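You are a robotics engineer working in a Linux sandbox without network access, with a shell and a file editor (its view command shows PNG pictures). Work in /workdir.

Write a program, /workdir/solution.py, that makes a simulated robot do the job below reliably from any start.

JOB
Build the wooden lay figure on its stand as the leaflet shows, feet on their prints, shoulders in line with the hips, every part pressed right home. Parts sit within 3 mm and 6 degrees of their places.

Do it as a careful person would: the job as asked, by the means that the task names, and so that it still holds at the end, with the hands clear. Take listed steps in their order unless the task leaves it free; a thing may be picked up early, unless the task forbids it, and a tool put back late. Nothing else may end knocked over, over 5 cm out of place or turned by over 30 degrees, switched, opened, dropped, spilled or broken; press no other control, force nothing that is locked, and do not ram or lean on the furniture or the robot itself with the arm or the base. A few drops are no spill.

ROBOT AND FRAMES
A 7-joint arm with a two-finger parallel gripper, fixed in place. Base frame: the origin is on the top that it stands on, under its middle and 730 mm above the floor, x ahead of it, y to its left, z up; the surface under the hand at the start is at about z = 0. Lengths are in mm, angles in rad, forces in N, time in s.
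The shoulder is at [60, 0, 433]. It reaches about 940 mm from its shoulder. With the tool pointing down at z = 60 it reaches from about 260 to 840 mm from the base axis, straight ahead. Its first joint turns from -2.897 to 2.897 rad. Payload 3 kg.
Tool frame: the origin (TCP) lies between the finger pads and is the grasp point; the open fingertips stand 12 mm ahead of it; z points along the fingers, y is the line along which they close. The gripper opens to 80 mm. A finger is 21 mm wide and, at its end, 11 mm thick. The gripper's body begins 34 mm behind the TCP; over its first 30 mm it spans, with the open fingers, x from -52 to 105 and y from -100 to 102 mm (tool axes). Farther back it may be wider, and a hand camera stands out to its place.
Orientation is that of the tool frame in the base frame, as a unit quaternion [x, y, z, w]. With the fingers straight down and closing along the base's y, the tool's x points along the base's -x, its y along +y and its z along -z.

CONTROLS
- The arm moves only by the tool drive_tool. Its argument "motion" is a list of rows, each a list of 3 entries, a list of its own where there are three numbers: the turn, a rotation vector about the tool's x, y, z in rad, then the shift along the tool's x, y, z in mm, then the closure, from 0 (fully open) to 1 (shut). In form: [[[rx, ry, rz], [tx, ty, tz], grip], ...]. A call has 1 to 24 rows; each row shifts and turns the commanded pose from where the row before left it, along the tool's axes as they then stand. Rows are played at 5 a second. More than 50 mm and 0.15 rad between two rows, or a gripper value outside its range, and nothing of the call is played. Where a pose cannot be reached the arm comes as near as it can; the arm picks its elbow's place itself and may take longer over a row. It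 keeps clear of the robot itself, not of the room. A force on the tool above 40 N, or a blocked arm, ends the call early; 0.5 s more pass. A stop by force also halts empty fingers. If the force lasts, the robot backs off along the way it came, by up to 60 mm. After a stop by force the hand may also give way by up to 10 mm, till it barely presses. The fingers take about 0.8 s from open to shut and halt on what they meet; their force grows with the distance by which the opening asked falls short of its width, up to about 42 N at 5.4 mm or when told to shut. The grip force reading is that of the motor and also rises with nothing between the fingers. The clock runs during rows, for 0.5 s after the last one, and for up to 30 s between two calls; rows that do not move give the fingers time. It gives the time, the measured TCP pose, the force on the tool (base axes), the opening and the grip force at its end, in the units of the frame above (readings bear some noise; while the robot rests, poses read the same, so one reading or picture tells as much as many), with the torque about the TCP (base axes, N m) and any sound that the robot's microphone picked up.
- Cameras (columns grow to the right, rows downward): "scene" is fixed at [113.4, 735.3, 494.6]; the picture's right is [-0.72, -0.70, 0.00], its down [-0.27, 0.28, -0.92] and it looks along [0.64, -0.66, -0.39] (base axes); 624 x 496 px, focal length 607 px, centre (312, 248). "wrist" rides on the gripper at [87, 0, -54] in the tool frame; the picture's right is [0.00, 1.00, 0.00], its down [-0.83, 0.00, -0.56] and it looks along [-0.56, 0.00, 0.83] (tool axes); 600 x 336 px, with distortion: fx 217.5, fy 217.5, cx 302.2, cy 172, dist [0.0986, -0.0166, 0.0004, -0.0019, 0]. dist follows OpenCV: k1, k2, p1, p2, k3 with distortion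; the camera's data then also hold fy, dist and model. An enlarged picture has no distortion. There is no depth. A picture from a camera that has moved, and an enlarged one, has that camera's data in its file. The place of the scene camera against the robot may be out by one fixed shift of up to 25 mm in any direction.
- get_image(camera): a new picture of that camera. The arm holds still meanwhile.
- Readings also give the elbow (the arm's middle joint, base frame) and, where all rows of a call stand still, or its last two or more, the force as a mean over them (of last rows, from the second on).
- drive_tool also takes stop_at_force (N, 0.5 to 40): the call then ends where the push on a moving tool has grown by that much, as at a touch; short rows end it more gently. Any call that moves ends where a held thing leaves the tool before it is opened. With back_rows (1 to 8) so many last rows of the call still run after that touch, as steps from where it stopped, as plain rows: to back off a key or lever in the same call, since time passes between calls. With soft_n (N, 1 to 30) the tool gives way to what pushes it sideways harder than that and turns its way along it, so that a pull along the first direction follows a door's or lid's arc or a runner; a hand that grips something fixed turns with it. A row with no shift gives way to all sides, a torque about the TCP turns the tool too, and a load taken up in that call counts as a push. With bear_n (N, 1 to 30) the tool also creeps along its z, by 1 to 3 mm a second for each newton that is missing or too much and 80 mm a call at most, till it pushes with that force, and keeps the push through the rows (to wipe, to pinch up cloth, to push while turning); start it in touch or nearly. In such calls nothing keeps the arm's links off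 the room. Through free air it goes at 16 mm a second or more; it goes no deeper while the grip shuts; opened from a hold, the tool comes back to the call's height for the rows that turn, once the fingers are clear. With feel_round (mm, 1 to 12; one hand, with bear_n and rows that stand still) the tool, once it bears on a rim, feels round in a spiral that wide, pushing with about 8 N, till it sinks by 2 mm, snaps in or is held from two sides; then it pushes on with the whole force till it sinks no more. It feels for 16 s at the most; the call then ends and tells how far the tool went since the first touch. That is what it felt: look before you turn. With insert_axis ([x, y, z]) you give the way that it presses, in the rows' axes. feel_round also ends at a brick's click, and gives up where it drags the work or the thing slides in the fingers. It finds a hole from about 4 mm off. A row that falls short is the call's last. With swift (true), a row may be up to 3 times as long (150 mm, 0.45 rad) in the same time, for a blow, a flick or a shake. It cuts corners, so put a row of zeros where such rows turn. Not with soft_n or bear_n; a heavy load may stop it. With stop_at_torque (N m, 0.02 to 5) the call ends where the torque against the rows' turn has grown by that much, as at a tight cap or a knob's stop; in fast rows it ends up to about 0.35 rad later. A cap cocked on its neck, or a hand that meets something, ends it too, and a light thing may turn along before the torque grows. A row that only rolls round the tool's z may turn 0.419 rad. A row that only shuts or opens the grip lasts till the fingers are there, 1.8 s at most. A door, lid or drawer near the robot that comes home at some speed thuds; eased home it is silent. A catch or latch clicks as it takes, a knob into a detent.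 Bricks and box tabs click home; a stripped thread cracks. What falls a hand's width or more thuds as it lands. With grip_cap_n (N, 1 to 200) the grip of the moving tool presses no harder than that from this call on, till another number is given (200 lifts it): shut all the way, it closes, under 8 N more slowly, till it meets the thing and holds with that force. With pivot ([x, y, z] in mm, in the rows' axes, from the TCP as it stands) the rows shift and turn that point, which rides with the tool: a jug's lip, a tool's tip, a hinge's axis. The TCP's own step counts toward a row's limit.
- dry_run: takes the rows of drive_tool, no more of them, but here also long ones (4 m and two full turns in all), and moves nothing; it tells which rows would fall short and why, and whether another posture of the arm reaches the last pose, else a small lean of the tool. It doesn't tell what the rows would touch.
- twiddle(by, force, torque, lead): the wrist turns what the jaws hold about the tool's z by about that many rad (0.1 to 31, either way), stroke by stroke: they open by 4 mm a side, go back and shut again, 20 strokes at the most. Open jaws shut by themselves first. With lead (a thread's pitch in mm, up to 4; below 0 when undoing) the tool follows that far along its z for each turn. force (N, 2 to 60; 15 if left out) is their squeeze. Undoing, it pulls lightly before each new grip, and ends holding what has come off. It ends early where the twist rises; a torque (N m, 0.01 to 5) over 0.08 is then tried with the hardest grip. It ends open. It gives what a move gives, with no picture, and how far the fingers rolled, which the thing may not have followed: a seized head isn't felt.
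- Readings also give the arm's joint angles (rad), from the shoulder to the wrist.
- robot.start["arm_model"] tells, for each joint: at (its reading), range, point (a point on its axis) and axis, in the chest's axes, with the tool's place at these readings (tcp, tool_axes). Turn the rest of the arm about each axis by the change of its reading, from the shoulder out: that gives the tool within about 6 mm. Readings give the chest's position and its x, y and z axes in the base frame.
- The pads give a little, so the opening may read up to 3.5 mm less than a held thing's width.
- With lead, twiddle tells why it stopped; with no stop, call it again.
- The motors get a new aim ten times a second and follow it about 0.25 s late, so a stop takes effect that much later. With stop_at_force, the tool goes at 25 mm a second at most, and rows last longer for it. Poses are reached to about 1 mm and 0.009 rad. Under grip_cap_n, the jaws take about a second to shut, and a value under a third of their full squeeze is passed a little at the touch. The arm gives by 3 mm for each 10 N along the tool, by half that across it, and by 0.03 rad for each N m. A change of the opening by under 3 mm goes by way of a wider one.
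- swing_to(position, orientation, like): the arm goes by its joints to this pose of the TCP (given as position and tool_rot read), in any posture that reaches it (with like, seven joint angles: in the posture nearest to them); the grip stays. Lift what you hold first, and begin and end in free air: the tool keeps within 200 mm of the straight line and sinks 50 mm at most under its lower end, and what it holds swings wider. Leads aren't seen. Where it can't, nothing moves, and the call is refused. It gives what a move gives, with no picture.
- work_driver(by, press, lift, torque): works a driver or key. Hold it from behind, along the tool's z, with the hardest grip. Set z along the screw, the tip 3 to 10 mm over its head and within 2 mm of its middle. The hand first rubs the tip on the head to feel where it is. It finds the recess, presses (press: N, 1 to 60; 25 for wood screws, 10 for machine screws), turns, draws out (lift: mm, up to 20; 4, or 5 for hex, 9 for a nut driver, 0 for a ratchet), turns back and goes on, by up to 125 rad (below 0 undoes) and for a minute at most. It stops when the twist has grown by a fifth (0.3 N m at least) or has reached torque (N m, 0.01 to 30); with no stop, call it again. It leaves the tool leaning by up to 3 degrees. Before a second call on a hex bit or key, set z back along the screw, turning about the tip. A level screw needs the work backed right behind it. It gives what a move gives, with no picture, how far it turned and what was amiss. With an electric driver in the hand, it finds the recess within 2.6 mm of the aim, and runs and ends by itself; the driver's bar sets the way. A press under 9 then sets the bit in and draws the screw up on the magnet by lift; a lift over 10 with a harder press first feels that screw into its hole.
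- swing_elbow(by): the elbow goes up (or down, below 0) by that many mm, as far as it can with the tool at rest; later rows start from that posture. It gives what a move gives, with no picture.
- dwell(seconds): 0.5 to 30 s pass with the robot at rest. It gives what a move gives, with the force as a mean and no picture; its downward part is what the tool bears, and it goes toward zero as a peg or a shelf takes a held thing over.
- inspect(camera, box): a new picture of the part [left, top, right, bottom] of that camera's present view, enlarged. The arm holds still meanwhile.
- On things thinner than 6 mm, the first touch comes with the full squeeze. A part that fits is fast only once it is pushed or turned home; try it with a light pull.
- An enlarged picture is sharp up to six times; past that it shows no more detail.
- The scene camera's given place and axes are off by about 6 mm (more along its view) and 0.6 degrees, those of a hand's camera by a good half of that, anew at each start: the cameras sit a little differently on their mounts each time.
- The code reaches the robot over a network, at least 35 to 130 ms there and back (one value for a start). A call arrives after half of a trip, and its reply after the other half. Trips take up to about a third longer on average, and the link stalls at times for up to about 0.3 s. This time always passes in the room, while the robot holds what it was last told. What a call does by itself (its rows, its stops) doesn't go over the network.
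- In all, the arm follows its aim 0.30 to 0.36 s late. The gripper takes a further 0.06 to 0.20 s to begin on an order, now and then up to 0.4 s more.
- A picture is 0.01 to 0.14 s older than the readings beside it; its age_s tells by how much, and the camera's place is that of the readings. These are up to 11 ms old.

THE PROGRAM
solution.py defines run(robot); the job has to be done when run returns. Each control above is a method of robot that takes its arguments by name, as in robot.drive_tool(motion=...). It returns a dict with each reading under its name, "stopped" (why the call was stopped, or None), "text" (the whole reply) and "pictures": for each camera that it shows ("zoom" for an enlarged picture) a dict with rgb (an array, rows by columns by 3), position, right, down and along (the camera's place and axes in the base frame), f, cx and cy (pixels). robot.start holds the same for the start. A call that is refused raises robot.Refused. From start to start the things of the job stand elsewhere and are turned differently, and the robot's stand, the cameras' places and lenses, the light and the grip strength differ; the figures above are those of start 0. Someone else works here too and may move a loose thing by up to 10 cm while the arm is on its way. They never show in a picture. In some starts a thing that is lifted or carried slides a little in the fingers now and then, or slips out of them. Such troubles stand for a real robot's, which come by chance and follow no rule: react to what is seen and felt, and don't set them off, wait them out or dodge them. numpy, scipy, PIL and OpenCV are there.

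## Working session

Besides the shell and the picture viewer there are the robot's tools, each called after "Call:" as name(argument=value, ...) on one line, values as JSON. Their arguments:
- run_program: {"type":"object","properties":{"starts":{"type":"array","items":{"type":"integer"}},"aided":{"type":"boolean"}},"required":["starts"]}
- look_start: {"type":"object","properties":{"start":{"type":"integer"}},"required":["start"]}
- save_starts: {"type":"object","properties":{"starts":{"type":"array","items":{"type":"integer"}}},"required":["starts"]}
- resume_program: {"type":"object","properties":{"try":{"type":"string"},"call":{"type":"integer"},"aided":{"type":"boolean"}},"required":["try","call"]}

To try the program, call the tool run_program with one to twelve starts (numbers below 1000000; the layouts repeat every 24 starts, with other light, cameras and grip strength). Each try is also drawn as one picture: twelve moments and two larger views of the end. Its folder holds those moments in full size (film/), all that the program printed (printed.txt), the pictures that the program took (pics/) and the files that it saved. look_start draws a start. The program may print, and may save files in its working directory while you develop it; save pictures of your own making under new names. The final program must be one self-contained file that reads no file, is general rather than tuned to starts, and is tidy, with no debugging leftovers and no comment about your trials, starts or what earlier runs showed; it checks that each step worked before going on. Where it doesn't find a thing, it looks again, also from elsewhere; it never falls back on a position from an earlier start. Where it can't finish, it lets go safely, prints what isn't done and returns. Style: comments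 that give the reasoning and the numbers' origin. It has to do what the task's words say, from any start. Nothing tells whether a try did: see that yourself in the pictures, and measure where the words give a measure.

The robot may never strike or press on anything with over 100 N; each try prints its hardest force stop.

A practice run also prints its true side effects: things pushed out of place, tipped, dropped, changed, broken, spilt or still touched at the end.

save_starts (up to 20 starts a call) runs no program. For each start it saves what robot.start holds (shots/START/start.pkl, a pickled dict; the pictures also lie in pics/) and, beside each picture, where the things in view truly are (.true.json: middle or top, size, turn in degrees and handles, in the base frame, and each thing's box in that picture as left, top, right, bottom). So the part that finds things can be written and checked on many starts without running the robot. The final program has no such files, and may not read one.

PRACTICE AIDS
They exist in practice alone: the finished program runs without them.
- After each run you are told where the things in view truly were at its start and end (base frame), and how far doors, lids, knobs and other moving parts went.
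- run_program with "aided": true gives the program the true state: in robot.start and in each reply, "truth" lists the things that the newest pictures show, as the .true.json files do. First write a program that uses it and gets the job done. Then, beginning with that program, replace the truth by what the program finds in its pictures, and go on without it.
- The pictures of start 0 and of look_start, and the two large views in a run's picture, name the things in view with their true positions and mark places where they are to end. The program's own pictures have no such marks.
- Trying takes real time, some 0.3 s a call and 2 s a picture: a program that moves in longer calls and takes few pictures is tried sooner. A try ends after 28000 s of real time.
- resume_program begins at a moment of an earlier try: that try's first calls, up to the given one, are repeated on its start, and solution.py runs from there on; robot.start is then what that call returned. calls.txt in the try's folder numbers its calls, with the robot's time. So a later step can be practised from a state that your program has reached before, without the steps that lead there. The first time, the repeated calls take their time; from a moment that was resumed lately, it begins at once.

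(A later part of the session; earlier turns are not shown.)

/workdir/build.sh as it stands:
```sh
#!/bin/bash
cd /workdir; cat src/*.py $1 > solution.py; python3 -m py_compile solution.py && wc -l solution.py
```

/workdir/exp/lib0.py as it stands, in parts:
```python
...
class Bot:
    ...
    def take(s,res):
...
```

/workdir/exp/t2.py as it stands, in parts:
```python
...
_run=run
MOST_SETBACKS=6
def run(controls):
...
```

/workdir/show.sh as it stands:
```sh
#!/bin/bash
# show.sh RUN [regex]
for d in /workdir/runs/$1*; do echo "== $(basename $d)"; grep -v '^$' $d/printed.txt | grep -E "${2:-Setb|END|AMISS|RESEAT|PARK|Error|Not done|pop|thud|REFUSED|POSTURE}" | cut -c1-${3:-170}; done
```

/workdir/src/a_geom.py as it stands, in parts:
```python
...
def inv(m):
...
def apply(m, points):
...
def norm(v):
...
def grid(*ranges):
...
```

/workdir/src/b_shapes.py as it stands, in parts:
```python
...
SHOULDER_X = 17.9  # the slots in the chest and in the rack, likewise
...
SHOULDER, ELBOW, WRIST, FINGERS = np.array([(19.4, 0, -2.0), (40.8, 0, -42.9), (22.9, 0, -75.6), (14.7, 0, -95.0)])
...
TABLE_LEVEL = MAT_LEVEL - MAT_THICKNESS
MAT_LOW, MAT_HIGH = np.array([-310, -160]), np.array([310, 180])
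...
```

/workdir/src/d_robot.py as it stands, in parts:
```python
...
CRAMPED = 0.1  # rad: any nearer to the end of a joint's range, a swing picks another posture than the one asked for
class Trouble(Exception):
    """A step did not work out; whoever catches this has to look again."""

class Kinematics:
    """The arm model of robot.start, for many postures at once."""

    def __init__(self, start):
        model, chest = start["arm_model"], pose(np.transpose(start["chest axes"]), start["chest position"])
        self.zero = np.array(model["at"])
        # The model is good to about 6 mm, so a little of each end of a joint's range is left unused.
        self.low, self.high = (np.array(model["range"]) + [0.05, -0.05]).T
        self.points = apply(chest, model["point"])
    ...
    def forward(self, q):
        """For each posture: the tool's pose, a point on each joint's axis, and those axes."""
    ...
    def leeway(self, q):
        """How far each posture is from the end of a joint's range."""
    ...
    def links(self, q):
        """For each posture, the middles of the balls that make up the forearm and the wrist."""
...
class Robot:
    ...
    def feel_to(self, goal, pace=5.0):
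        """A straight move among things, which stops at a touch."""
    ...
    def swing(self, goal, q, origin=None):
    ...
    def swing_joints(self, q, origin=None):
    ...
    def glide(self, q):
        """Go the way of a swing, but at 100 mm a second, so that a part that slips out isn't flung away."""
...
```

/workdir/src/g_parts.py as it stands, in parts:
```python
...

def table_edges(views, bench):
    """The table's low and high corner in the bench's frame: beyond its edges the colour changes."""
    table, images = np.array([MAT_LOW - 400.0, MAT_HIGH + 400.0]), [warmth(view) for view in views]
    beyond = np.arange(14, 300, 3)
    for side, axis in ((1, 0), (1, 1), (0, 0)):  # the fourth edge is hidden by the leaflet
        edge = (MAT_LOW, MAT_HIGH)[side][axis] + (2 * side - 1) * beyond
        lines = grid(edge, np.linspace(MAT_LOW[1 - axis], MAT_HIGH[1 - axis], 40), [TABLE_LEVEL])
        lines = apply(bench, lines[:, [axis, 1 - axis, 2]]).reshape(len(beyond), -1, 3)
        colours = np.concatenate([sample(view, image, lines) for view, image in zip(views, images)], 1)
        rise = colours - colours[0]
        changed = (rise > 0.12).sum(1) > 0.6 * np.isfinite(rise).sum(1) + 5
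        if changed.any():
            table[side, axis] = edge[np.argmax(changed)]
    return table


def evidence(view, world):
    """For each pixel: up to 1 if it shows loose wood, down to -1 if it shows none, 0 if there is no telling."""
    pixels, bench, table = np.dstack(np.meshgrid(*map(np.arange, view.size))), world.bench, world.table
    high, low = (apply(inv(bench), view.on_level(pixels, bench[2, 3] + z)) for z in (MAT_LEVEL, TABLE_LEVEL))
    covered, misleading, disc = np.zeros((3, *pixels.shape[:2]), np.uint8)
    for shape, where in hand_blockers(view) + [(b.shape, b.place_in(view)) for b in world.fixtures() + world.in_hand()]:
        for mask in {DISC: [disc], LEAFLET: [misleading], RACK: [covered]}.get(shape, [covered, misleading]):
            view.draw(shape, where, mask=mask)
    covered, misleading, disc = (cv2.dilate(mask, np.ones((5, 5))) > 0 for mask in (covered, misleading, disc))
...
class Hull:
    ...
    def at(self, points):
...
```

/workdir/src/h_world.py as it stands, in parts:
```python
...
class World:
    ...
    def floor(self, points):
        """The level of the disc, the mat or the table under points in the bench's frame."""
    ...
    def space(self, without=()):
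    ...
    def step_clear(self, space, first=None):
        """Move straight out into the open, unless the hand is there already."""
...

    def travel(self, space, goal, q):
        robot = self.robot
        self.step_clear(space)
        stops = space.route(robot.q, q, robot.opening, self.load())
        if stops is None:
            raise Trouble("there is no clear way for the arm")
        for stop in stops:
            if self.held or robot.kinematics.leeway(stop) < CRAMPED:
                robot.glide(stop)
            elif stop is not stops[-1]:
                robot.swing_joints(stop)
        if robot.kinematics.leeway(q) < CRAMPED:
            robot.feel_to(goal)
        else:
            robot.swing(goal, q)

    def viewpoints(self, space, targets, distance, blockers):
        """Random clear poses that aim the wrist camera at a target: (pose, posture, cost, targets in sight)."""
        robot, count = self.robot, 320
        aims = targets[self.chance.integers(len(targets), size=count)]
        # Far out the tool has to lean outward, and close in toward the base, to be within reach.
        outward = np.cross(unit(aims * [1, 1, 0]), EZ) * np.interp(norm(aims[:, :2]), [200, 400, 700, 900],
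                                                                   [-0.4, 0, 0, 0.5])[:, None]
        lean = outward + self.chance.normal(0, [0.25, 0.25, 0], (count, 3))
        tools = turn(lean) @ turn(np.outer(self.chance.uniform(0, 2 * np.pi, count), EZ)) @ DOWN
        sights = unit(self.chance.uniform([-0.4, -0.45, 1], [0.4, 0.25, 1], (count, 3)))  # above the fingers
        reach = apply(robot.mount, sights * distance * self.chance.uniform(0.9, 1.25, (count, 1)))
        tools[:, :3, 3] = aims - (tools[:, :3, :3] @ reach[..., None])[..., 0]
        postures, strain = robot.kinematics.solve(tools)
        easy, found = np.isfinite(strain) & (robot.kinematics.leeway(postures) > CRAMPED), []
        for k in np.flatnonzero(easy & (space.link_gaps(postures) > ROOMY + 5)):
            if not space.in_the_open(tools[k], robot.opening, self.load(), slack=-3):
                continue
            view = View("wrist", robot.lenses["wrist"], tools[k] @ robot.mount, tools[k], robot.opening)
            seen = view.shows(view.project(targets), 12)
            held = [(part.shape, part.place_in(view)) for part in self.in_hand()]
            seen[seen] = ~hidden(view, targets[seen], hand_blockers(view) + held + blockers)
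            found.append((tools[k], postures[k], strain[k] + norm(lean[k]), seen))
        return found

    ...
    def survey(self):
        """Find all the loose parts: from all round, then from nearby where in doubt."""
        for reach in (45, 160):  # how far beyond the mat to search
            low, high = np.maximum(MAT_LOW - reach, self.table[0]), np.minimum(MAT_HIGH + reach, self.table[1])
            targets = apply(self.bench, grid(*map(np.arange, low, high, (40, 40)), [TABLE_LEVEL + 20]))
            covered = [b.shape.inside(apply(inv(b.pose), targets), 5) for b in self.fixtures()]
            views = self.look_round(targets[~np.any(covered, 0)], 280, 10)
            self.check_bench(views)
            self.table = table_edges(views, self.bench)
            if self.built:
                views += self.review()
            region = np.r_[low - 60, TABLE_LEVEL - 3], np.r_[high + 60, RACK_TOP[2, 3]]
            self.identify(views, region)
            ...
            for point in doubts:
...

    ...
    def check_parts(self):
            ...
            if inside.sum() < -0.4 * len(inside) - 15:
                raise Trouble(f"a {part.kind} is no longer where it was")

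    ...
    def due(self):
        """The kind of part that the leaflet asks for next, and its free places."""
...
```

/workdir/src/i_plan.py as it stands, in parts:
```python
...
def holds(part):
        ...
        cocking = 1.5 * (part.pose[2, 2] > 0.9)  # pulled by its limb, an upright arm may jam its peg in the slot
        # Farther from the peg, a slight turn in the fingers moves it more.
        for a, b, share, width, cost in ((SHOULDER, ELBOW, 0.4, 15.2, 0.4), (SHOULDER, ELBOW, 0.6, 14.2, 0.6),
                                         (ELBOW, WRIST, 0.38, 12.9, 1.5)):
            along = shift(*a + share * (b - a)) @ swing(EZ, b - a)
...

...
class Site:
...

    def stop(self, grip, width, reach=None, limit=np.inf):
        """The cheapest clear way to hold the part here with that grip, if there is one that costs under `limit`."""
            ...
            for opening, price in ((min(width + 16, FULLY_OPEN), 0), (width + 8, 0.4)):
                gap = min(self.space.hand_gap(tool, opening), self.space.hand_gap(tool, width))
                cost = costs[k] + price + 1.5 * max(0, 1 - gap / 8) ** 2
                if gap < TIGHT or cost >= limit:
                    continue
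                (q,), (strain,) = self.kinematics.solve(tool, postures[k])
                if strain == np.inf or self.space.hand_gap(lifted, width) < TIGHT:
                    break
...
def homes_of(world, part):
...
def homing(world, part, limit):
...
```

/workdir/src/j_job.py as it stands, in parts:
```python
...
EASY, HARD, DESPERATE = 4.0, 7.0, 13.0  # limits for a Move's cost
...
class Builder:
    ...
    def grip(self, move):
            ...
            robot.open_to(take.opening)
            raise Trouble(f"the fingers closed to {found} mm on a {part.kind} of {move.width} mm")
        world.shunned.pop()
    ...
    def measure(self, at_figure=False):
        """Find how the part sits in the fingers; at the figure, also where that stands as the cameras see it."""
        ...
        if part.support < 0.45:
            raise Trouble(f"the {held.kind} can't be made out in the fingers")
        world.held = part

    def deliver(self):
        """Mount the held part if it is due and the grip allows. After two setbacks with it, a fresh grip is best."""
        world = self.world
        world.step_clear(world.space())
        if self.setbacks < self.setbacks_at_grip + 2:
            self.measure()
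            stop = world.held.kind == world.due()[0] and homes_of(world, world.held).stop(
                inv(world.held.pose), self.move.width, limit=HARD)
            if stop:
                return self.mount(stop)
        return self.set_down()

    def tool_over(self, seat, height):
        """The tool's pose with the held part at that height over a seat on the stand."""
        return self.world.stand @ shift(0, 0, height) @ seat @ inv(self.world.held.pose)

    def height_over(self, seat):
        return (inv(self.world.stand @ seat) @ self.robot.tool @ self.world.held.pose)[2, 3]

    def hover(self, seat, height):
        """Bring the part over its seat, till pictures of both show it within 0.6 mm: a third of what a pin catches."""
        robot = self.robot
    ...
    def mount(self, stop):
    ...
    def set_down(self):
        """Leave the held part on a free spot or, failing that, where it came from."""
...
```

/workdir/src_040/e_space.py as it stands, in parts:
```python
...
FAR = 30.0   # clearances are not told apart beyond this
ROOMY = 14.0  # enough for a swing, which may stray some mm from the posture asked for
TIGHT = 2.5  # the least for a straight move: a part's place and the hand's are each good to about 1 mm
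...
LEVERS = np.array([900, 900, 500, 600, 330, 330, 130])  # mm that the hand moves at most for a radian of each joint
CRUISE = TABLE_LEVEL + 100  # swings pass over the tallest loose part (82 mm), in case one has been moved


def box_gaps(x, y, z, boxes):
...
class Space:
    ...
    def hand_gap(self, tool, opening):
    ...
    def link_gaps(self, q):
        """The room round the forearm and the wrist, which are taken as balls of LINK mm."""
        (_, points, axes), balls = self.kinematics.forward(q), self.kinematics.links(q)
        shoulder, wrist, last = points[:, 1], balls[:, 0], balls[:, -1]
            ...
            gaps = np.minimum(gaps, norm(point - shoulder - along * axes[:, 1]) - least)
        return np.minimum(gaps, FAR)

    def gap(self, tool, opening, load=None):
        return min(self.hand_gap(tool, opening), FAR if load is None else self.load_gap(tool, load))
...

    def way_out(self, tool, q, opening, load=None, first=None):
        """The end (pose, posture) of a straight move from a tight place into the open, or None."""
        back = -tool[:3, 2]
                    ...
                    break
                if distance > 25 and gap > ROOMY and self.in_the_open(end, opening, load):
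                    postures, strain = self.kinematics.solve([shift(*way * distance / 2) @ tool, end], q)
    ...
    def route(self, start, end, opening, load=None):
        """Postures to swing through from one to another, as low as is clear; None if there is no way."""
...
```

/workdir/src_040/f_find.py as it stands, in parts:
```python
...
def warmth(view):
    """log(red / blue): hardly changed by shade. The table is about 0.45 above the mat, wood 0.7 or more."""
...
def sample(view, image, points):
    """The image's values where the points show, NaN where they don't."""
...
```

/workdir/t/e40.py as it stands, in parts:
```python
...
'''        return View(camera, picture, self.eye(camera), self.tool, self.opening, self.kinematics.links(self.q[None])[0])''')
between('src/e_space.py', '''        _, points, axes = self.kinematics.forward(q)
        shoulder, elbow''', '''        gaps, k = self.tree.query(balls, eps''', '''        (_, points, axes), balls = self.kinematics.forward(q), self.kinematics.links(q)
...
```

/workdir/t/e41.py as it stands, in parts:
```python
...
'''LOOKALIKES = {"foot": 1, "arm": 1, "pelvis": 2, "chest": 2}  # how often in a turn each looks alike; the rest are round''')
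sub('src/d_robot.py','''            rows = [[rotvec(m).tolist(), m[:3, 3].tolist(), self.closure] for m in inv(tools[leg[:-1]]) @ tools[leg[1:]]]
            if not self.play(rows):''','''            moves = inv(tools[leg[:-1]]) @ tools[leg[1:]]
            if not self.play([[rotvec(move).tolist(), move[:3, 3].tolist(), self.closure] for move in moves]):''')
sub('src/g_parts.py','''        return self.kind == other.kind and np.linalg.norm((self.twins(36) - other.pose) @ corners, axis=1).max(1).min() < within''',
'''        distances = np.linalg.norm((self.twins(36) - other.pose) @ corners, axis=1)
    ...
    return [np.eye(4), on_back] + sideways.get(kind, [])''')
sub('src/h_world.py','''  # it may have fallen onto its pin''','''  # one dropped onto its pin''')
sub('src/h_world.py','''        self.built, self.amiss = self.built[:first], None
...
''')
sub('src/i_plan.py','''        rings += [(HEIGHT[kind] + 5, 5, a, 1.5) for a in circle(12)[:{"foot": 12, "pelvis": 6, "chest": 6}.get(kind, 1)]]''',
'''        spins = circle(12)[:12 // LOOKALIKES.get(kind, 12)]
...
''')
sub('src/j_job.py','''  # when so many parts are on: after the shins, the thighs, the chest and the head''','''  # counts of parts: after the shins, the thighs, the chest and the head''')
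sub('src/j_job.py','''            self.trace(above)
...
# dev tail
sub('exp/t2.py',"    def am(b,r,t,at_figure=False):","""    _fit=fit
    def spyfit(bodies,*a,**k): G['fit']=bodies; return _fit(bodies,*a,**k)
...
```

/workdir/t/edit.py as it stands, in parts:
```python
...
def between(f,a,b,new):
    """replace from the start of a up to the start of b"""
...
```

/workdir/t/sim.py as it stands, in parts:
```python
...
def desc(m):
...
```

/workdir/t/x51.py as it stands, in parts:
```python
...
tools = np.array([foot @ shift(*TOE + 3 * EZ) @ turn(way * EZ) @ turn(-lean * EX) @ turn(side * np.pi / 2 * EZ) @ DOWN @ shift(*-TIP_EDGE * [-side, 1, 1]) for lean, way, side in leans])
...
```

```bash
cd /workdir && cat > t/e47.py <<'E'
from t.edit import *
# ceiling
sub('src/e_space.py','''CRUISE = TABLE_LEVEL + 100  # swings pass over the tallest loose part (82 mm), in case one has been moved
''','''CRUISE = TABLE_LEVEL + 100  # swings pass over the tallest loose part (82 mm), in case one has been moved
CEILING = 830.0  # the room overhead is unknown, so nothing goes much higher than the elbow, at 760 mm
''')
sub('src/e_space.py','''        (_, points, axes), balls = self.kinematics.forward(q), self.kinematics.links(q)''','''        (tools, points, axes), balls = self.kinematics.forward(q), self.kinematics.links(q)''')
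sub('src/e_space.py','''        return np.minimum(gaps, FAR)

    def gap(''','''        return np.minimum(gaps, FAR).clip(max=CEILING - np.maximum(balls[..., 2].max(1), tools[:, 2, 3]))

    def gap(''')
# pockets
sub('src/e_space.py','''load=None, first=None):
        """The end''','''load=None, first=None, room=ROOMY):
        """The end''')
sub('src/e_space.py','''if distance > 25 and gap > ROOMY and''','''if distance > 25 and gap > room and''')
between('src/h_world.py','''    def travel(self''','''    def viewpoints''','''    def travel(self, space, goal, q):
        robot, load = self.robot, self.load()
        self.step_clear(space)
        end, stops = (goal, q), space.route(robot.q, q, robot.opening, load)
        if stops is None:  # either end may lie in a pocket between things, which only a straight move gets through
            start, end = (space.way_out(*pocket, robot.opening, load, room=FAR - 5) or pocket
                          for pocket in ((robot.tool, robot.q), end))
            stops = space.route(start[1], end[1], robot.opening, load)
            if stops is None:
                raise Trouble("there is no clear way for the arm")
            robot.feel_to(start[0], 10)
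        for stop in stops:
            if self.held or robot.kinematics.leeway(stop) < CRAMPED:
                robot.glide(stop)
            elif stop is not stops[-1]:
                robot.swing_joints(stop)
        cramped = robot.kinematics.leeway(end[1]) < CRAMPED
        if not cramped:
            robot.swing(*end)
        if cramped or end[0] is not goal:
            robot.feel_to(goal)

''')
# table
between('src/g_parts.py','def table_edges','def evidence','''def table_edges(views, bench, known):
    """The table's low and high corner in the bench's frame: beyond its edges lies the warmer floor."""
    table, images = known.copy(), [warmth(view) for view in views]
    for axis in (0, 1):  # at the two low sides stand the robot and the leaflet
        edge = MAT_HIGH[axis] + np.arange(14, 300, 3)
        lines = grid(edge, np.linspace(MAT_LOW[1 - axis], MAT_HIGH[1 - axis], 40), [TABLE_LEVEL])
        lines = apply(bench, lines[:, [axis, 1 - axis, 2]]).reshape(len(edge), -1, 3)
        colours = np.concatenate([sample(view, image, lines) for view, image in zip(views, images)], 1)
        rise = colours - colours[0]
        share = (rise > 0.12).sum(1) / (np.isfinite(rise).sum(1) + 15)
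        if share.max() > 0.3:  # glare may bleach over half of the floor
            table[1, axis] = edge[np.argmax(share > 0.7 * share.max())]
    return table


''')
sub('src/h_world.py','table_edges(views, self.bench)','table_edges(views, self.bench, self.table)')
sub('src/h_world.py','f"a {part.kind} is no longer','f"the {part.kind} is no longer')
sub('src/j_job.py','mm on a {part.kind} of','mm on the {part.kind} of')
# lifted gap, relaxed margin
sub('src/i_plan.py','''    def stop(self, grip, width, reach=None, limit=np.inf):''','''    def stop(self, grip, width, reach=None, limit=np.inf, least=TIGHT):''')
sub('src/i_plan.py','''                gap = min(self.space.hand_gap(tool, opening), self.space.hand_gap(tool, width))
''','''                gap = min(self.space.hand_gap(*hand) for hand in ((tool, opening), (tool, width), (lifted, width)))
''')
sub('src/i_plan.py','''if gap < TIGHT or cost''','''if gap < least or cost''')
sub('src/i_plan.py','''if strain == np.inf or self.space.hand_gap(lifted, width) < TIGHT:''','''if strain == np.inf:''')
sub('src/d_robot.py','''class Kinematics:''','''class Dangling(Trouble):
    """The held part hangs from the fingers in some unknown way."""


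class Kinematics:''')
sub('src/j_job.py','''raise Trouble(f"the {held.kind} can't be made out''','''raise Dangling(f"the {held.kind} can't be made out''')
between('src/j_job.py','''    def deliver(self''','''    def tool_over''','''    def deliver(self):
        """Mount the held part if it is due and the grip allows. After two setbacks with it, a fresh grip is best."""
        world, move = self.world, self.move
        world.step_clear(world.space())
        try:
            if self.setbacks < self.setbacks_at_grip + 2:
                self.measure()
                # Once measured in the fingers, the part needs 1 mm less allowance than the plan gave it.
                stop = move.part.kind == world.due()[0] and homes_of(world, world.held).stop(
                    inv(world.held.pose), move.width, limit=HARD, least=TIGHT - 1)
                if stop:
                    return self.mount(stop)
        except Dangling:  # carried about in a survey, it would drop just anywhere
            self.set_down()
            raise
        self.set_down()
        if norm((move.leave.place - world.stand)[:2, 3]) < 2 * SHOULDER_X:  # it was bound for the figure
            world.shunned.append(move.leave.tool)
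            raise Trouble(f"the {move.part.kind} needs another grip")

''')
E
./py t/e47.py && ./build.sh && python3 t/lint.py | grep -v "run" ; cat > t/y1.py <<'E'
from t.ev import *
from t.sim import desc
r='041_start104'
for call in (754,790,826):
    w,V=at(r,call,'fetch'); R=w.robot
    head=w.loose[0]; m=homing(w,head,HARD); sp=w.space(); o=m.take.opening
    t=time.time(); print(call,desc(m),sp.route(R.q,m.take.empty[1],o))
    ends=[sp.way_out(*e,o,None,room=25) or e for e in ((R.tool,R.q),m.take.empty)]
    print('  ',[(e[0][:3,3],e[1]) for e in ends],sp.route(ends[0][1],ends[1][1],o),time.time()-t)
w,V=at('041_start100',506,'measure'); h=w.held; print(homes_of(w,h).stop(inv(h.pose),14.2,limit=HARD,least=1.5).cost)
w0,V=at('041_start100',492,'fetch'); p=[p for p in w0.loose if p.kind=='arm'][0]; print(desc(homing(w0,p,HARD)))
E
./py t/y1.py
```

```text
2213 solution.py
unused []
754 1.2 w25 c0,2 t9>12 None
   [(array([551.56, 221.63, 272.9 ]), array([ 0.78,  1.06, -0.11,  1.2 , -0.74,  2.27, -0.63])), (array([411.28, 102.29, 176.45]), array([-0.54,  0.15,  0.74,  2.89, -0.08,  0.01, -0.79]))] [array([ 0.41,  0.63, -0.16,  1.08, -0.62,  2.59, -0.7 ]), array([-0.69, -0.02,  0.71,  2.89,  0.32,  0.2 , -1.89]), array([-0.54,  0.15,  0.74,  2.89, -0.08,  0.01, -0.79])] 3.3589556217193604
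790 0.9 w25 c3,2 t8>12 None
   [(array([538.22, 115.74, 341.18]), array([ 0.39, -0.07, -0.22,  2.43,  0.45,  0.75, -2.75])), (array([407.58, 111.99, 179.19]), array([ 0.15,  0.1 ,  0.15,  2.91, -0.02, -0.02,  0.13]))] [array([ 0.01, -0.45,  0.36,  2.89,  0.32,  0.54, -0.1 ]), array([ 0.15,  0.1 ,  0.15,  2.91, -0.02, -0.02,  0.13])] 2.62969970703125
826 1.0 w25 c-3,2 t10>12 None
   [(array([435.27, 183.8 , 294.73]), array([ 2.44,  0.68, -1.76,  2.72,  0.89,  0.56,  1.51])), (array([398.18, 115.15, 163.84]), array([-0.53,  0.23,  0.61,  2.88, -0.63, -0.04, -3.48]))] None 2.298403263092041
2.950786049512116
4.9 w13 c0,8 t4>90
```

```bash
cd /workdir && ./py - <<'E'
from t.edit import *
sub('src/i_plan.py','(ELBOW, WRIST, 0.38, 12.9, 1.5)','(ELBOW, WRIST, 0.38, 12.9, 2)')
sub('src/i_plan.py','# Farther from the peg, a slight turn in the fingers moves it more.','# Farther from the peg, a slight turn in the fingers moves it more; held by its forearm, it tends to swivel.')
sub('exp/t2.py','MOST_SETBACKS=6','MOST_SETBACKS=10')
E
./build.sh exp/t2.py
```

```text
2306 solution.py
```

Call:
run_program(starts=[104,113,101,102,103,105,107,108,133,110], aided=true)

```text
start 104: the program ran to its end; ended at 1844 s after 952 calls; force stops 0; side effects: none; picture: runs/042_start104/film.png
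truly, at the start (base frame, mm): wooden pelvis middle [686.0, 344.0, 23.0], turned 172.0 degrees; wooden arm middle [240.0, 128.0, 15.0], turned -25.0 degrees; wooden arm middle [378.0, 65.0, 73.0], turned 0.0 degrees; wooden foot middle [743.0, 349.0, 15.0], turned -178.0 degrees; wooden shin middle [686.0, 46.0, 41.0], turned 97.0 degrees; wooden thigh middle [749.0, 265.0, 45.0], turned -66.0 degrees; wooden foot middle [501.0, 351.0, 15.0], turned -28.0 degrees; wooden shin middle [368.0, 231.0, 41.0], turned 132.0 degrees; wooden thigh middle [830.0, 16.0, 45.0], turned -173.0 degrees; waist ball middle [567.0, 327.0, 22.0], turned -71.0 degrees; wooden chest middle [536.0, 255.0, 35.0], turned -58.0 degrees; neck piece middle [197.0, 104.0, 7.0], turned -96.0 degrees; egg-shaped head middle [426.0, 120.0, 25.0], turned -19.0 degrees; lay figure leaflet middle [539.0, -163.0, 133.0], turned -176.0 degrees; figure stand middle [530.0, 150.0, 23.0], turned -180.0 degrees; lay figure work mat middle [530.0, 160.0, 59.0], turned -180.0 degrees
truly, at the end (base frame, mm): wooden pelvis middle [531.0, 150.0, 187.0], turned -180.0 degrees; wooden arm middle [569.0, 150.0, 213.0], turned 0.0 degrees; wooden arm middle [493.0, 150.0, 213.0], turned 180.0 degrees; wooden foot middle [545.0, 159.0, 43.0], turned 179.0 degrees; wooden shin middle [545.0, 150.0, 81.0], turned -63.0 degrees; wooden thigh middle [516.0, 150.0, 141.0], turned 74.0 degrees; wooden foot middle [516.0, 159.0, 43.0], turned -180.0 degrees; wooden shin middle [516.0, 150.0, 81.0], turned 8.0 degrees; wooden thigh middle [545.0, 150.0, 141.0], turned 17.0 degrees; waist ball middle [531.0, 150.0, 210.0], turned -100.0 degrees; wooden chest middle [531.0, 150.0, 240.0], turned 180.0 degrees;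 neck piece middle [456.0, 115.0, 15.0], turned -138.0 degrees; egg-shaped head middle [415.0, 276.0, 25.0], turned -42.0 degrees; lay figure leaflet middle [539.0, -163.0, 133.0], turned -176.0 degrees

start 113: the program ran to its end; ended at 994 s after 585 calls; force stops 0; side effects: none; picture: runs/042_start113/film.png
truly, at the start (base frame, mm): wooden pelvis middle [248.0, 161.0, 27.0], turned -156.0 degrees; wooden arm middle [401.0, 245.0, 15.0], turned -85.0 degrees; wooden arm middle [434.0, 172.0, 73.0], turned 45.0 degrees; wooden foot middle [611.0, 631.0, 23.0], turned -121.0 degrees; wooden shin middle [629.0, 285.0, 41.0], turned 19.0 degrees; wooden thigh middle [508.0, 218.0, 45.0], turned 122.0 degrees; wooden foot middle [349.0, 387.0, 23.0], turned -99.0 degrees; wooden shin middle [344.0, 293.0, 41.0], turned -132.0 degrees; wooden thigh middle [683.0, 522.0, 45.0], turned -163.0 degrees; waist ball middle [434.0, 49.0, 17.0], turned 42.0 degrees; wooden chest middle [579.0, 417.0, 35.0], turned 91.0 degrees; neck piece middle [448.0, 426.0, 21.0], turned 178.0 degrees; egg-shaped head middle [602.0, 479.0, 25.0], turned -139.0 degrees; figure stand middle [481.0, 339.0, 23.0], turned -135.0 degrees; lay figure work mat middle [474.0, 346.0, 59.0], turned -135.0 degrees
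truly, at the end (base frame, mm): wooden pelvis middle [481.0, 339.0, 187.0], turned -135.0 degrees; wooden arm middle [454.0, 313.0, 213.0], turned -135.0 degrees; wooden arm middle [508.0, 366.0, 213.0], turned 45.0 degrees; wooden foot middle [485.0, 357.0, 43.0], turned -135.0 degrees; wooden shin middle [471.0, 329.0, 81.0], turned 135.0 degrees; wooden thigh middle [471.0, 329.0, 141.0], turned -10.0 degrees; wooden foot middle [464.0, 336.0, 43.0], turned -136.0 degrees; wooden shin middle [491.0, 350.0, 81.0], turned 29.0 degrees; wooden thigh middle [491.0, 350.0, 141.0], turned 21.0 degrees; waist ball middle [481.0, 339.0, 210.0], turned -82.0 degrees; wooden chest middle [481.0, 339.0, 240.0], turned 45.0 degrees; neck piece middle [481.0, 339.0, 271.0], turned 116.0 degrees; egg-shaped head middle [481.0, 340.0, 291.0], turned 122.0 degrees

start 101: the program ran to its end; ended at 937 s after 591 calls; force stops 0; side effects: none; picture: runs/042_start101/film.png
truly, at the start (base frame, mm): wooden pelvis middle [255.0, 286.0, 27.0], turned -99.0 degrees; wooden arm middle [309.0, 118.0, 73.0], turned -135.0 degrees; wooden arm middle [363.0, 172.0, 73.0], turned 45.0 degrees; wooden foot middle [591.0, 337.0, 23.0], turned 71.0 degrees; wooden shin middle [370.0, 527.0, 41.0], turned -150.0 degrees; wooden thigh middle [680.0, 416.0, 45.0], turned -146.0 degrees; wooden foot middle [454.0, 581.0, 23.0], turned 99.0 degrees; wooden shin middle [554.0, 272.0, 41.0], turned -120.0 degrees; wooden thigh middle [610.0, 565.0, 45.0], turned -92.0 degrees; waist ball middle [278.0, 442.0, 22.0], turned -77.0 degrees; wooden chest middle [175.0, 346.0, 35.0], turned -150.0 degrees; neck piece middle [487.0, 269.0, 21.0], turned 74.0 degrees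; egg-shaped head middle [360.0, 47.0, 17.0], turned -35.0 degrees
truly, at the end (base frame, mm): wooden pelvis middle [411.0, 339.0, 187.0], turned 45.0 degrees; wooden arm middle [385.0, 312.0, 213.0], turned -135.0 degrees; wooden arm middle [438.0, 366.0, 213.0], turned 45.0 degrees; wooden foot middle [394.0, 335.0, 43.0], turned -135.0 degrees; wooden shin middle [401.0, 329.0, 81.0], turned 149.0 degrees; wooden thigh middle [421.0, 349.0, 141.0], turned 78.0 degrees; wooden foot middle [415.0, 356.0, 43.0], turned -135.0 degrees; wooden shin middle [421.0, 349.0, 81.0], turned 78.0 degrees; wooden thigh middle [401.0, 329.0, 141.0], turned 78.0 degrees; waist ball middle [411.0, 339.0, 210.0], turned -52.0 degrees; wooden chest middle [411.0, 339.0, 240.0], turned 45.0 degrees; neck piece middle [411.0, 339.0, 271.0], turned 161.0 degrees; egg-shaped head middle [411.0, 339.0, 291.0], turned 27.0 degrees; lay figure leaflet middle [610.0, 141.0, 133.0], turned -136.0 degrees; figure stand middle [411.0, 339.0, 23.0], turned -135.0 degrees; lay figure work mat middle [403.0, 346.0, 59.0], turned -135.0 degrees

start 102: the program ran to its end; ended at 950 s after 600 calls; force stops 0; side effects: none; picture: runs/042_start102/film.png
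truly, at the start (base frame, mm): wooden pelvis middle [541.0, 353.0, 27.0], turned -60.0 degrees; wooden arm middle [252.0, 115.0, 73.0], turned -180.0 degrees; wooden arm middle [328.0, 115.0, 73.0], turned 0.0 degrees; wooden foot middle [773.0, 81.0, 23.0], turned -54.0 degrees; wooden shin middle [815.0, 333.0, 33.0], turned 118.0 degrees; wooden thigh middle [765.0, 256.0, 45.0], turned -13.0 degrees; wooden foot middle [304.0, 220.0, 23.0], turned -97.0 degrees; wooden shin middle [528.0, 90.0, 41.0], turned -100.0 degrees; wooden thigh middle [744.0, 182.0, 45.0], turned -110.0 degrees; waist ball middle [386.0, 232.0, 22.0], turned -105.0 degrees; wooden chest middle [609.0, 400.0, 27.0], turned -2.0 degrees; neck piece middle [244.0, 54.0, 21.0], turned -152.0 degrees; egg-shaped head middle [461.0, 65.0, 25.0], turned 100.0 degrees; figure stand middle [480.0, 200.0, 23.0], turned 180.0 degrees; lay figure leaflet middle [541.0, -93.0, 133.0], turned -174.0 degrees; lay figure work mat middle [480.0, 210.0, 59.0], turned -180.0 degrees
truly, at the end (base frame, mm): wooden pelvis middle [480.0, 201.0, 187.0], turned 179.0 degrees; wooden arm middle [442.0, 201.0, 213.0], turned 180.0 degrees; wooden arm middle [519.0, 201.0, 213.0], turned 0.0 degrees; wooden foot middle [495.0, 210.0, 43.0], turned -179.0 degrees; wooden shin middle [466.0, 201.0, 81.0], turned -56.0 degrees; wooden thigh middle [466.0, 201.0, 141.0], turned 168.0 degrees; wooden foot middle [466.0, 210.0, 43.0], turned 179.0 degrees; wooden shin middle [495.0, 201.0, 81.0], turned 75.0 degrees; wooden thigh middle [495.0, 201.0, 141.0], turned 172.0 degrees; waist ball middle [480.0, 201.0, 210.0], turned 29.0 degrees; wooden chest middle [480.0, 201.0, 240.0], turned 0.0 degrees; neck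 piece middle [480.0, 201.0, 271.0], turned -91.0 degrees; egg-shaped head middle [480.0, 201.0, 291.0], turned 92.0 degrees; lay figure leaflet middle [541.0, -93.0, 133.0], turned -174.0 degrees

start 103: the program ran to its end; ended at 1805 s after 1057 calls; force stops 0; side effects: none; picture: runs/042_start103/film.png
truly, at the start (base frame, mm): wooden pelvis middle [282.0, 95.0, 27.0], turned -12.0 degrees; wooden arm middle [352.0, 15.0, 73.0], turned -180.0 degrees; wooden arm middle [506.0, -6.0, 33.0], turned 158.0 degrees; wooden foot middle [623.0, 200.0, 23.0], turned -82.0 degrees; wooden shin middle [586.0, 263.0, 41.0], turned -127.0 degrees; wooden thigh middle [848.0, 55.0, 45.0], turned -136.0 degrees; wooden foot middle [873.0, 113.0, 23.0], turned 19.0 degrees; wooden shin middle [873.0, 235.0, 41.0], turned 57.0 degrees; wooden thigh middle [820.0, 140.0, 45.0], turned -20.0 degrees; waist ball middle [442.0, -34.0, 22.0], turned 133.0 degrees; wooden chest middle [591.0, -1.0, 35.0], turned -147.0 degrees; neck piece middle [473.0, 212.0, 21.0], turned -58.0 degrees; egg-shaped head middle [366.0, 56.0, 25.0], turned 110.0 degrees; lay figure work mat middle [580.0, 110.0, 59.0], turned -180.0 degrees; figure stand middle [580.0, 100.0, 23.0], turned -180.0 degrees
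truly, at the end (base frame, mm): wooden pelvis middle [580.0, 100.0, 187.0], turned -1.0 degrees; wooden arm middle [542.0, 99.0, 213.0], turned -179.0 degrees; wooden arm middle [618.0, 100.0, 213.0], turned 1.0 degrees; wooden foot middle [595.0, 109.0, 43.0], turned 180.0 degrees; wooden shin middle [595.0, 100.0, 81.0], turned -79.0 degrees; wooden thigh middle [595.0, 100.0, 141.0], turned -43.0 degrees; wooden foot middle [566.0, 110.0, 43.0], turned -180.0 degrees; wooden shin middle [566.0, 100.0, 81.0], turned -145.0 degrees; wooden thigh middle [565.0, 100.0, 141.0], turned 158.0 degrees; waist ball middle [580.0, 100.0, 210.0], turned -121.0 degrees; wooden chest middle [580.0, 100.0, 240.0], turned 1.0 degrees; neck piece middle [580.0, 100.0, 271.0], turned -26.0 degrees; egg-shaped head middle [580.0, 100.0, 290.0], turned -22.0 degrees

start 105: the program ran to its end; ended at 992 s after 597 calls; force stops 0; side effects: none; picture: runs/042_start105/film.png
truly, at the start (base frame, mm): wooden pelvis middle [650.0, 396.0, 23.0], turned 16.0 degrees; wooden arm middle [252.0, 115.0, 73.0], turned -180.0 degrees; wooden arm middle [328.0, 115.0, 73.0], turned 0.0 degrees; wooden foot middle [740.0, 298.0, 23.0], turned 166.0 degrees; wooden shin middle [460.0, 347.0, 41.0], turned -12.0 degrees; wooden thigh middle [783.0, 240.0, 45.0], turned -179.0 degrees; wooden foot middle [595.0, 334.0, 23.0], turned 79.0 degrees; wooden shin middle [285.0, 238.0, 41.0], turned 34.0 degrees; wooden thigh middle [523.0, 366.0, 45.0], turned -71.0 degrees; waist ball middle [436.0, 296.0, 22.0], turned -130.0 degrees; wooden chest middle [634.0, 149.0, 35.0], turned 58.0 degrees; neck piece middle [483.0, 395.0, 7.0], turned -1.0 degrees; egg-shaped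 head middle [761.0, 185.0, 25.0], turned 19.0 degrees; figure stand middle [480.0, 200.0, 23.0], turned 180.0 degrees; lay figure work mat middle [480.0, 210.0, 59.0], turned -180.0 degrees
truly, at the end (base frame, mm): wooden pelvis middle [481.0, 200.0, 187.0], turned 179.0 degrees; wooden arm middle [443.0, 200.0, 213.0], turned 179.0 degrees; wooden arm middle [519.0, 199.0, 213.0], turned -1.0 degrees; wooden foot middle [495.0, 209.0, 43.0], turned 180.0 degrees; wooden shin middle [495.0, 199.0, 81.0], turned 139.0 degrees; wooden thigh middle [466.0, 199.0, 141.0], turned 9.0 degrees; wooden foot middle [467.0, 209.0, 43.0], turned 173.0 degrees; wooden shin middle [466.0, 199.0, 81.0], turned 13.0 degrees; wooden thigh middle [495.0, 199.0, 141.0], turned 56.0 degrees; waist ball middle [481.0, 200.0, 210.0], turned 82.0 degrees; wooden chest middle [481.0, 200.0, 240.0], turned -1.0 degrees; neck piece middle [481.0, 200.0, 271.0], turned 119.0 degrees; egg-shaped head middle [481.0, 200.0, 291.0], turned -151.0 degrees; lay figure leaflet middle [429.0, -109.0, 133.0], turned -170.0 degrees

start 107: the program ran to its end; ended at 822 s after 514 calls; force stops 0; side effects: none; picture: runs/042_start107/film.png
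truly, at the start (base frame, mm): wooden pelvis middle [384.0, 276.0, 27.0], turned 33.0 degrees; wooden arm middle [352.0, 15.0, 73.0], turned -180.0 degrees; wooden arm middle [428.0, 15.0, 73.0], turned 0.0 degrees; wooden foot middle [700.0, 27.0, 23.0], turned 6.0 degrees; wooden shin middle [839.0, -34.0, 41.0], turned 168.0 degrees; wooden thigh middle [771.0, 291.0, 37.0], turned -122.0 degrees; wooden foot middle [525.0, 202.0, 23.0], turned 119.0 degrees; wooden shin middle [676.0, 252.0, 41.0], turned 64.0 degrees; wooden thigh middle [607.0, -11.0, 45.0], turned -164.0 degrees; waist ball middle [632.0, 294.0, 16.0], turned -103.0 degrees; wooden chest middle [471.0, 147.0, 35.0], turned -88.0 degrees; neck piece middle [664.0, 29.0, 21.0], turned -118.0 degrees; egg-shaped head middle [460.0, 59.0, 25.0], turned 124.0 degrees; figure stand middle [580.0, 100.0, 23.0], turned 180.0 degrees; lay figure work mat middle [580.0, 110.0, 59.0], turned -180.0 degrees; lay figure leaflet middle [627.0, -205.0, 133.0], turned -175.0 degrees
truly, at the end (base frame, mm): wooden pelvis middle [580.0, 100.0, 187.0], turned 0.0 degrees; wooden arm middle [542.0, 100.0, 213.0], turned 180.0 degrees; wooden arm middle [618.0, 100.0, 213.0], turned 0.0 degrees; wooden foot middle [594.0, 109.0, 43.0], turned -180.0 degrees; wooden shin middle [594.0, 100.0, 81.0], turned 20.0 degrees; wooden thigh middle [594.0, 100.0, 141.0], turned 57.0 degrees; wooden foot middle [565.0, 109.0, 43.0], turned -180.0 degrees; wooden shin middle [565.0, 100.0, 81.0], turned -57.0 degrees; wooden thigh middle [565.0, 100.0, 141.0], turned 35.0 degrees; waist ball middle [580.0, 100.0, 210.0], turned -81.0 degrees; wooden chest middle [580.0, 100.0, 240.0], turned 180.0 degrees; neck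 piece middle [580.0, 100.0, 271.0], turned -50.0 degrees; egg-shaped head middle [580.0, 100.0, 291.0], turned 29.0 degrees; lay figure leaflet middle [627.0, -205.0, 133.0], turned -175.0 degrees; figure stand middle [580.0, 100.0, 23.0], turned 180.0 degrees

start 108: the program ran to its end; ended at 1074 s after 556 calls; force stops 0; side effects: none; picture: runs/042_start108/film.png
truly, at the start (base frame, mm): wooden pelvis middle [97.0, 385.0, 27.0], turned -58.0 degrees; wooden arm middle [238.0, 259.0, 73.0], turned -135.0 degrees; wooden arm middle [292.0, 313.0, 73.0], turned 45.0 degrees; wooden foot middle [266.0, 692.0, 15.0], turned -78.0 degrees; wooden shin middle [280.0, 571.0, 41.0], turned 85.0 degrees; wooden thigh middle [422.0, 527.0, 45.0], turned -153.0 degrees; wooden foot middle [207.0, 624.0, 15.0], turned 103.0 degrees; wooden shin middle [545.0, 499.0, 41.0], turned 40.0 degrees; wooden thigh middle [386.0, 675.0, 45.0], turned -88.0 degrees; waist ball middle [166.0, 582.0, 16.0], turned 89.0 degrees; wooden chest middle [124.0, 269.0, 35.0], turned 130.0 degrees; neck piece middle [317.0, 375.0, 21.0], turned 114.0 degrees; egg-shaped head middle [537.0, 675.0, 25.0], turned -103.0 degrees; figure stand middle [340.0, 481.0, 23.0], turned -135.0 degrees; lay figure work mat middle [332.0, 488.0, 59.0], turned -135.0 degrees; lay figure leaflet middle [549.0, 251.0, 133.0], turned -130.0 degrees
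truly, at the end (base frame, mm): wooden pelvis middle [97.0, 385.0, 27.0], turned -58.0 degrees; wooden arm middle [238.0, 259.0, 73.0], turned -135.0 degrees; wooden arm middle [292.0, 313.0, 73.0], turned 45.0 degrees; wooden foot middle [343.0, 497.0, 43.0], turned -135.0 degrees; wooden shin middle [280.0, 571.0, 41.0], turned 85.0 degrees; wooden thigh middle [422.0, 527.0, 45.0], turned -153.0 degrees; wooden foot middle [171.0, 467.0, 16.0], turned 66.0 degrees; wooden shin middle [545.0, 499.0, 41.0], turned 40.0 degrees; wooden thigh middle [386.0, 675.0, 45.0], turned -88.0 degrees; waist ball middle [166.0, 582.0, 16.0], turned 89.0 degrees; wooden chest middle [124.0, 269.0, 35.0], turned 130.0 degrees; neck piece middle [317.0, 375.0, 21.0], turned 114.0 degrees; egg-shaped head middle [537.0, 675.0, 25.0], turned -103.0 degrees; lay figure leaflet middle [549.0, 251.0, 133.0], turned -130.0 degrees; figure stand middle [340.0, 480.0, 23.0], turned -135.0 degrees; lay figure work mat middle [332.0, 488.0, 59.0], turned -135.0 degrees

start 133: the program ran to its end; ended at 938 s after 566 calls; force stops 0; side effects: none; picture: runs/042_start133/film.png
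truly, at the start (base frame, mm): wooden pelvis middle [428.0, 247.0, 27.0], turned 19.0 degrees; wooden arm middle [252.0, 15.0, 73.0], turned -180.0 degrees; wooden arm middle [328.0, 15.0, 73.0], turned 0.0 degrees; wooden foot middle [739.0, 86.0, 23.0], turned -87.0 degrees; wooden shin middle [759.0, 265.0, 41.0], turned 49.0 degrees; wooden thigh middle [607.0, 95.0, 45.0], turned 104.0 degrees; wooden foot middle [577.0, -25.0, 23.0], turned -21.0 degrees; wooden shin middle [364.0, 215.0, 41.0], turned 159.0 degrees; wooden thigh middle [500.0, -13.0, 45.0], turned 50.0 degrees; waist ball middle [426.0, -20.0, 22.0], turned -40.0 degrees; wooden chest middle [242.0, 269.0, 35.0], turned -153.0 degrees; neck piece middle [265.0, -27.0, 21.0], turned -4.0 degrees; egg-shaped head middle [804.0, 244.0, 17.0], turned 67.0 degrees; figure stand middle [480.0, 100.0, 23.0], turned 180.0 degrees; lay figure work mat middle [480.0, 110.0, 59.0], turned -180.0 degrees
truly, at the end (base frame, mm): wooden pelvis middle [479.0, 99.0, 187.0], turned 0.0 degrees; wooden arm middle [441.0, 99.0, 213.0], turned -180.0 degrees; wooden arm middle [518.0, 99.0, 213.0], turned 0.0 degrees; wooden foot middle [465.0, 108.0, 43.0], turned 180.0 degrees; wooden shin middle [465.0, 99.0, 81.0], turned -141.0 degrees; wooden thigh middle [465.0, 99.0, 141.0], turned 95.0 degrees; wooden foot middle [494.0, 109.0, 43.0], turned 180.0 degrees; wooden shin middle [494.0, 99.0, 81.0], turned -143.0 degrees; wooden thigh middle [494.0, 99.0, 141.0], turned 97.0 degrees; waist ball middle [479.0, 99.0, 210.0], turned 0.0 degrees; wooden chest middle [479.0, 99.0, 240.0], turned -180.0 degrees; neck piece middle [479.0, 99.0, 271.0], turned 78.0 degrees; egg-shaped head middle [479.0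, 99.0, 291.0], turned -96.0 degrees; lay figure leaflet middle [428.0, -184.0, 133.0], turned -178.0 degrees

start 110: the program ran to its end; ended at 2274 s after 1330 calls; force stops 0; side effects: none; picture: runs/042_start110/film.png
truly, at the start (base frame, mm): wooden pelvis middle [744.0, 29.0, 27.0], turned 93.0 degrees; wooden arm middle [352.0, -35.0, 73.0], turned -180.0 degrees; wooden arm middle [428.0, -35.0, 73.0], turned 0.0 degrees; wooden foot middle [702.0, -30.0, 23.0], turned 169.0 degrees; wooden shin middle [800.0, 30.0, 41.0], turned -46.0 degrees; wooden thigh middle [541.0, -77.0, 45.0], turned 52.0 degrees; wooden foot middle [481.0, 241.0, 20.0], turned 6.0 degrees; wooden shin middle [619.0, 197.0, 41.0], turned 163.0 degrees; wooden thigh middle [802.0, -57.0, 45.0], turned -87.0 degrees; waist ball middle [570.0, 152.0, 22.0], turned 134.0 degrees; wooden chest middle [240.0, 16.0, 16.0], turned 90.0 degrees; neck piece middle [364.0, 208.0, 21.0], turned -145.0 degrees; egg-shaped head middle [649.0, -90.0, 25.0], turned -153.0 degrees; figure stand middle [580.0, 50.0, 23.0], turned 180.0 degrees; lay figure work mat middle [580.0, 60.0, 59.0], turned -180.0 degrees
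truly, at the end (base frame, mm): wooden pelvis middle [580.0, 50.0, 187.0], turned 1.0 degrees; wooden arm middle [542.0, 50.0, 213.0], turned -180.0 degrees; wooden arm middle [427.0, -34.0, 78.0], turned 0.0 degrees; wooden foot middle [594.0, 60.0, 43.0], turned 179.0 degrees; wooden shin middle [594.0, 50.0, 81.0], turned 152.0 degrees; wooden thigh middle [565.0, 50.0, 141.0], turned 134.0 degrees; wooden foot middle [565.0, 59.0, 43.0], turned 179.0 degrees; wooden shin middle [565.0, 50.0, 81.0], turned -88.0 degrees; wooden thigh middle [594.0, 50.0, 141.0], turned 89.0 degrees; waist ball middle [580.0, 50.0, 210.0], turned -22.0 degrees; wooden chest middle [580.0, 50.0, 241.0], turned 0.0 degrees; neck piece middle [364.0, 208.0, 21.0], turned -145.0 degrees; egg-shaped head middle [649.0, -90.0, 25.0], turned -153.0 degrees
```

```bash
cd /workdir; ./show.sh 042 "Setb|END|AMISS|RESEAT|Error|Not done|pop|thud|REFUSED|TOES|toes|figure is" 130
```

```text
== 042_start101
Setback: the waist isn't as it was seen.
The figure is built.
#591 t936 END built 13 setbacks 1 open 0 cpu 130
== 042_start102
Setback: the pelvis isn't as it was seen.
The figure is built.
#600 t950 END built 13 setbacks 1 open 0 cpu 123
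== 042_start103
Setback: the arm is no longer where it was.
Setback: the head isn't as it was seen.
Setback: the head isn't as it was seen.
Setback: the head didn't go home.
Setback: the head didn't go home.
Setback: the head needs another grip.
#1044 t1777   judge base 0.79 foot 0.67/129 [-1.5 -1.9 -1.3] 0.6 | foot 0.63/172 [1.1 0.8 1.1] 1.0 | shin 0.77/261 [-0.4 -0.   0.4
The figure is built.
#1057 t1804 END built 13 setbacks 6 open 0 cpu 319
== 042_start104
Setback: the fingers closed to 0.0 mm on the neck of 13.4 mm.
Setback: there is no clear way for the arm.
Setback: the neck can't be gripped.
Setback: the neck can't be gripped.
Setback: the neck can't be gripped.
Setback: the neck can't be gripped.
Setback: the neck can't be gripped.
Setback: the neck can't be gripped.
Setback: the neck can't be gripped.
Setback: the neck can't be gripped.
Not done: neck, head not on the figure.
#952 t1844 END built 11 setbacks 10 open 0 cpu 576
== 042_start105
#92 t164   judge base 0.63 foot 0.71/164 [0.1 0.1 0. ] 2.7 AMISS foot
#99 t173   judge base 0.65 foot 0.70/328 [0.1 0.1 0.1] 2.5 AMISS foot
#105 t182   judge base 0.64 foot 0.70/569 [0.1 0.1 0.2] 3.2 AMISS foot
#105 t182 RESEAT foot
#118 t204     . drive_tool  F [-0.7, -0.4, -0.4] w 30.7 ['heard: pop']
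#121 t208   judge base 0.65 foot 0.71/163 [ 0.1 -0.1  0.1] 3.1 AMISS foot
#128 t221   judge base 0.62 foot 0.66/318 [ 0.2 -0.1  0.1] 3.2 AMISS foot
#134 t230   judge base 0.62 foot 0.66/560 [ 0.1 -0.1  0.2] 3.5 AMISS foot
#134 t230 RESEAT foot
#141 t244     . drive_tool stopped in row 3: the force on the tool changed by F [0.7, 0.0, -0.7] w 15.1 ['heard: pop']
#149 t255   judge base 0.65 foot 0.70/164 [0.1 0.1 0. ] 6.4 AMISS foot
#156 t264   judge base 0.65 foot 0.71/342 [ 0.  -0.   0.1] 6.6 AMISS foot
#162 t273   judge base 0.63 foot 0.71/577 [0.  0.1 0.2] 6.8 AMISS foot
#578 t946   judge base 0.76 foot 0.59/223 [0.5 0.3 0.5] 5.4 | foot 0.60/231 [0.6 0.8 0.5] 1.9 | shin 0.76/323 [0.2 0.3 0.3] 0.7 | 
#593 t980   judge base 0.69 foot 0.59/387 [0.1 0.1 0.2] 6.6 | foot 0.59/403 [0.2 0.3 0.2] 0.4 | shin 0.78/599 [0.  0.1 0.2] 1.0 | 
Not done: the foot may not be right home.
#597 t992 END built 13 setbacks 0 open 0 cpu 140
== 042_start107
The figure is built.
#514 t822 END built 13 setbacks 0 open 0 cpu 103
== 042_start108
Setback: a swing was stopped (the held thing left the tool; the commanded pose is now the measured one).
Setback: the foot can't be gripped.
Setback: the foot can't be gripped.
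Setback: the foot can't be gripped.
Setback: the foot can't be gripped.
Setback: the foot can't be gripped.
Setback: the foot can't be gripped.
Setback: the foot can't be gripped.
Setback: the foot can't be gripped.
Setback: the foot can't be gripped.
Not done: foot, shin, shin, thigh, thigh, pelvis, waist, chest, arm, arm, neck, head not on the figure.
#556 t1074 END built 1 setbacks 10 open 0 cpu 255
== 042_start110
#119 t225     . drive_tool  F [0.0, -0.5, 0.6] w 30.9 ['heard: pop']
Setback: the arm is caught.
Setback: no arm is to be seen.
Setback: no arm is to be seen.
Setback: no arm is to be seen.
Setback: no arm is to be seen.
Setback: no arm is to be seen.
Setback: no arm is to be seen.
Setback: no arm is to be seen.
Setback: no arm is to be seen.
Setback: no arm is to be seen.
Not done: arm, neck, head not on the figure.
#1330 t2274 END built 10 setbacks 10 open 0 cpu 478
== 042_start113
#572 t967   judge base 0.77 foot 0.59/150 [-2.  -1.4 -0.8] 1.4 | foot 0.65/151 [-2.7 -1.1 -1.1] 1.4 | shin 0.71/257 [-0.2 -0.2  0.
The figure is built.
#585 t994 END built 13 setbacks 0 open 0 cpu 136
== 042_start133
#187 t311     . drive_tool stopped in row 16: the force on the tool changed b F [0.2, -0.3, 0.5] w 16.8 ['heard: snap, pop']
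#198 t322 TOES open 2
#211 t356   toes done open 0
#402 t659   REFUSED [ 0.78 -0.52 -0.23  2.87 -0.6   0.43 -2.44] [393.73 225.12 372.08]
#403 t659   REFUSED [ 0.06 -0.45  0.45  2.61 -1.65 -0.07 -1.31] [426.41 307.11 452.63]
#406 t663   REFUSED [ 0.78 -0.52 -0.23  2.87 -0.6   0.43 -2.44] [393.73 225.12 372.08]
The figure is built.
#566 t938 END built 13 setbacks 0 open 0 cpu 198
```

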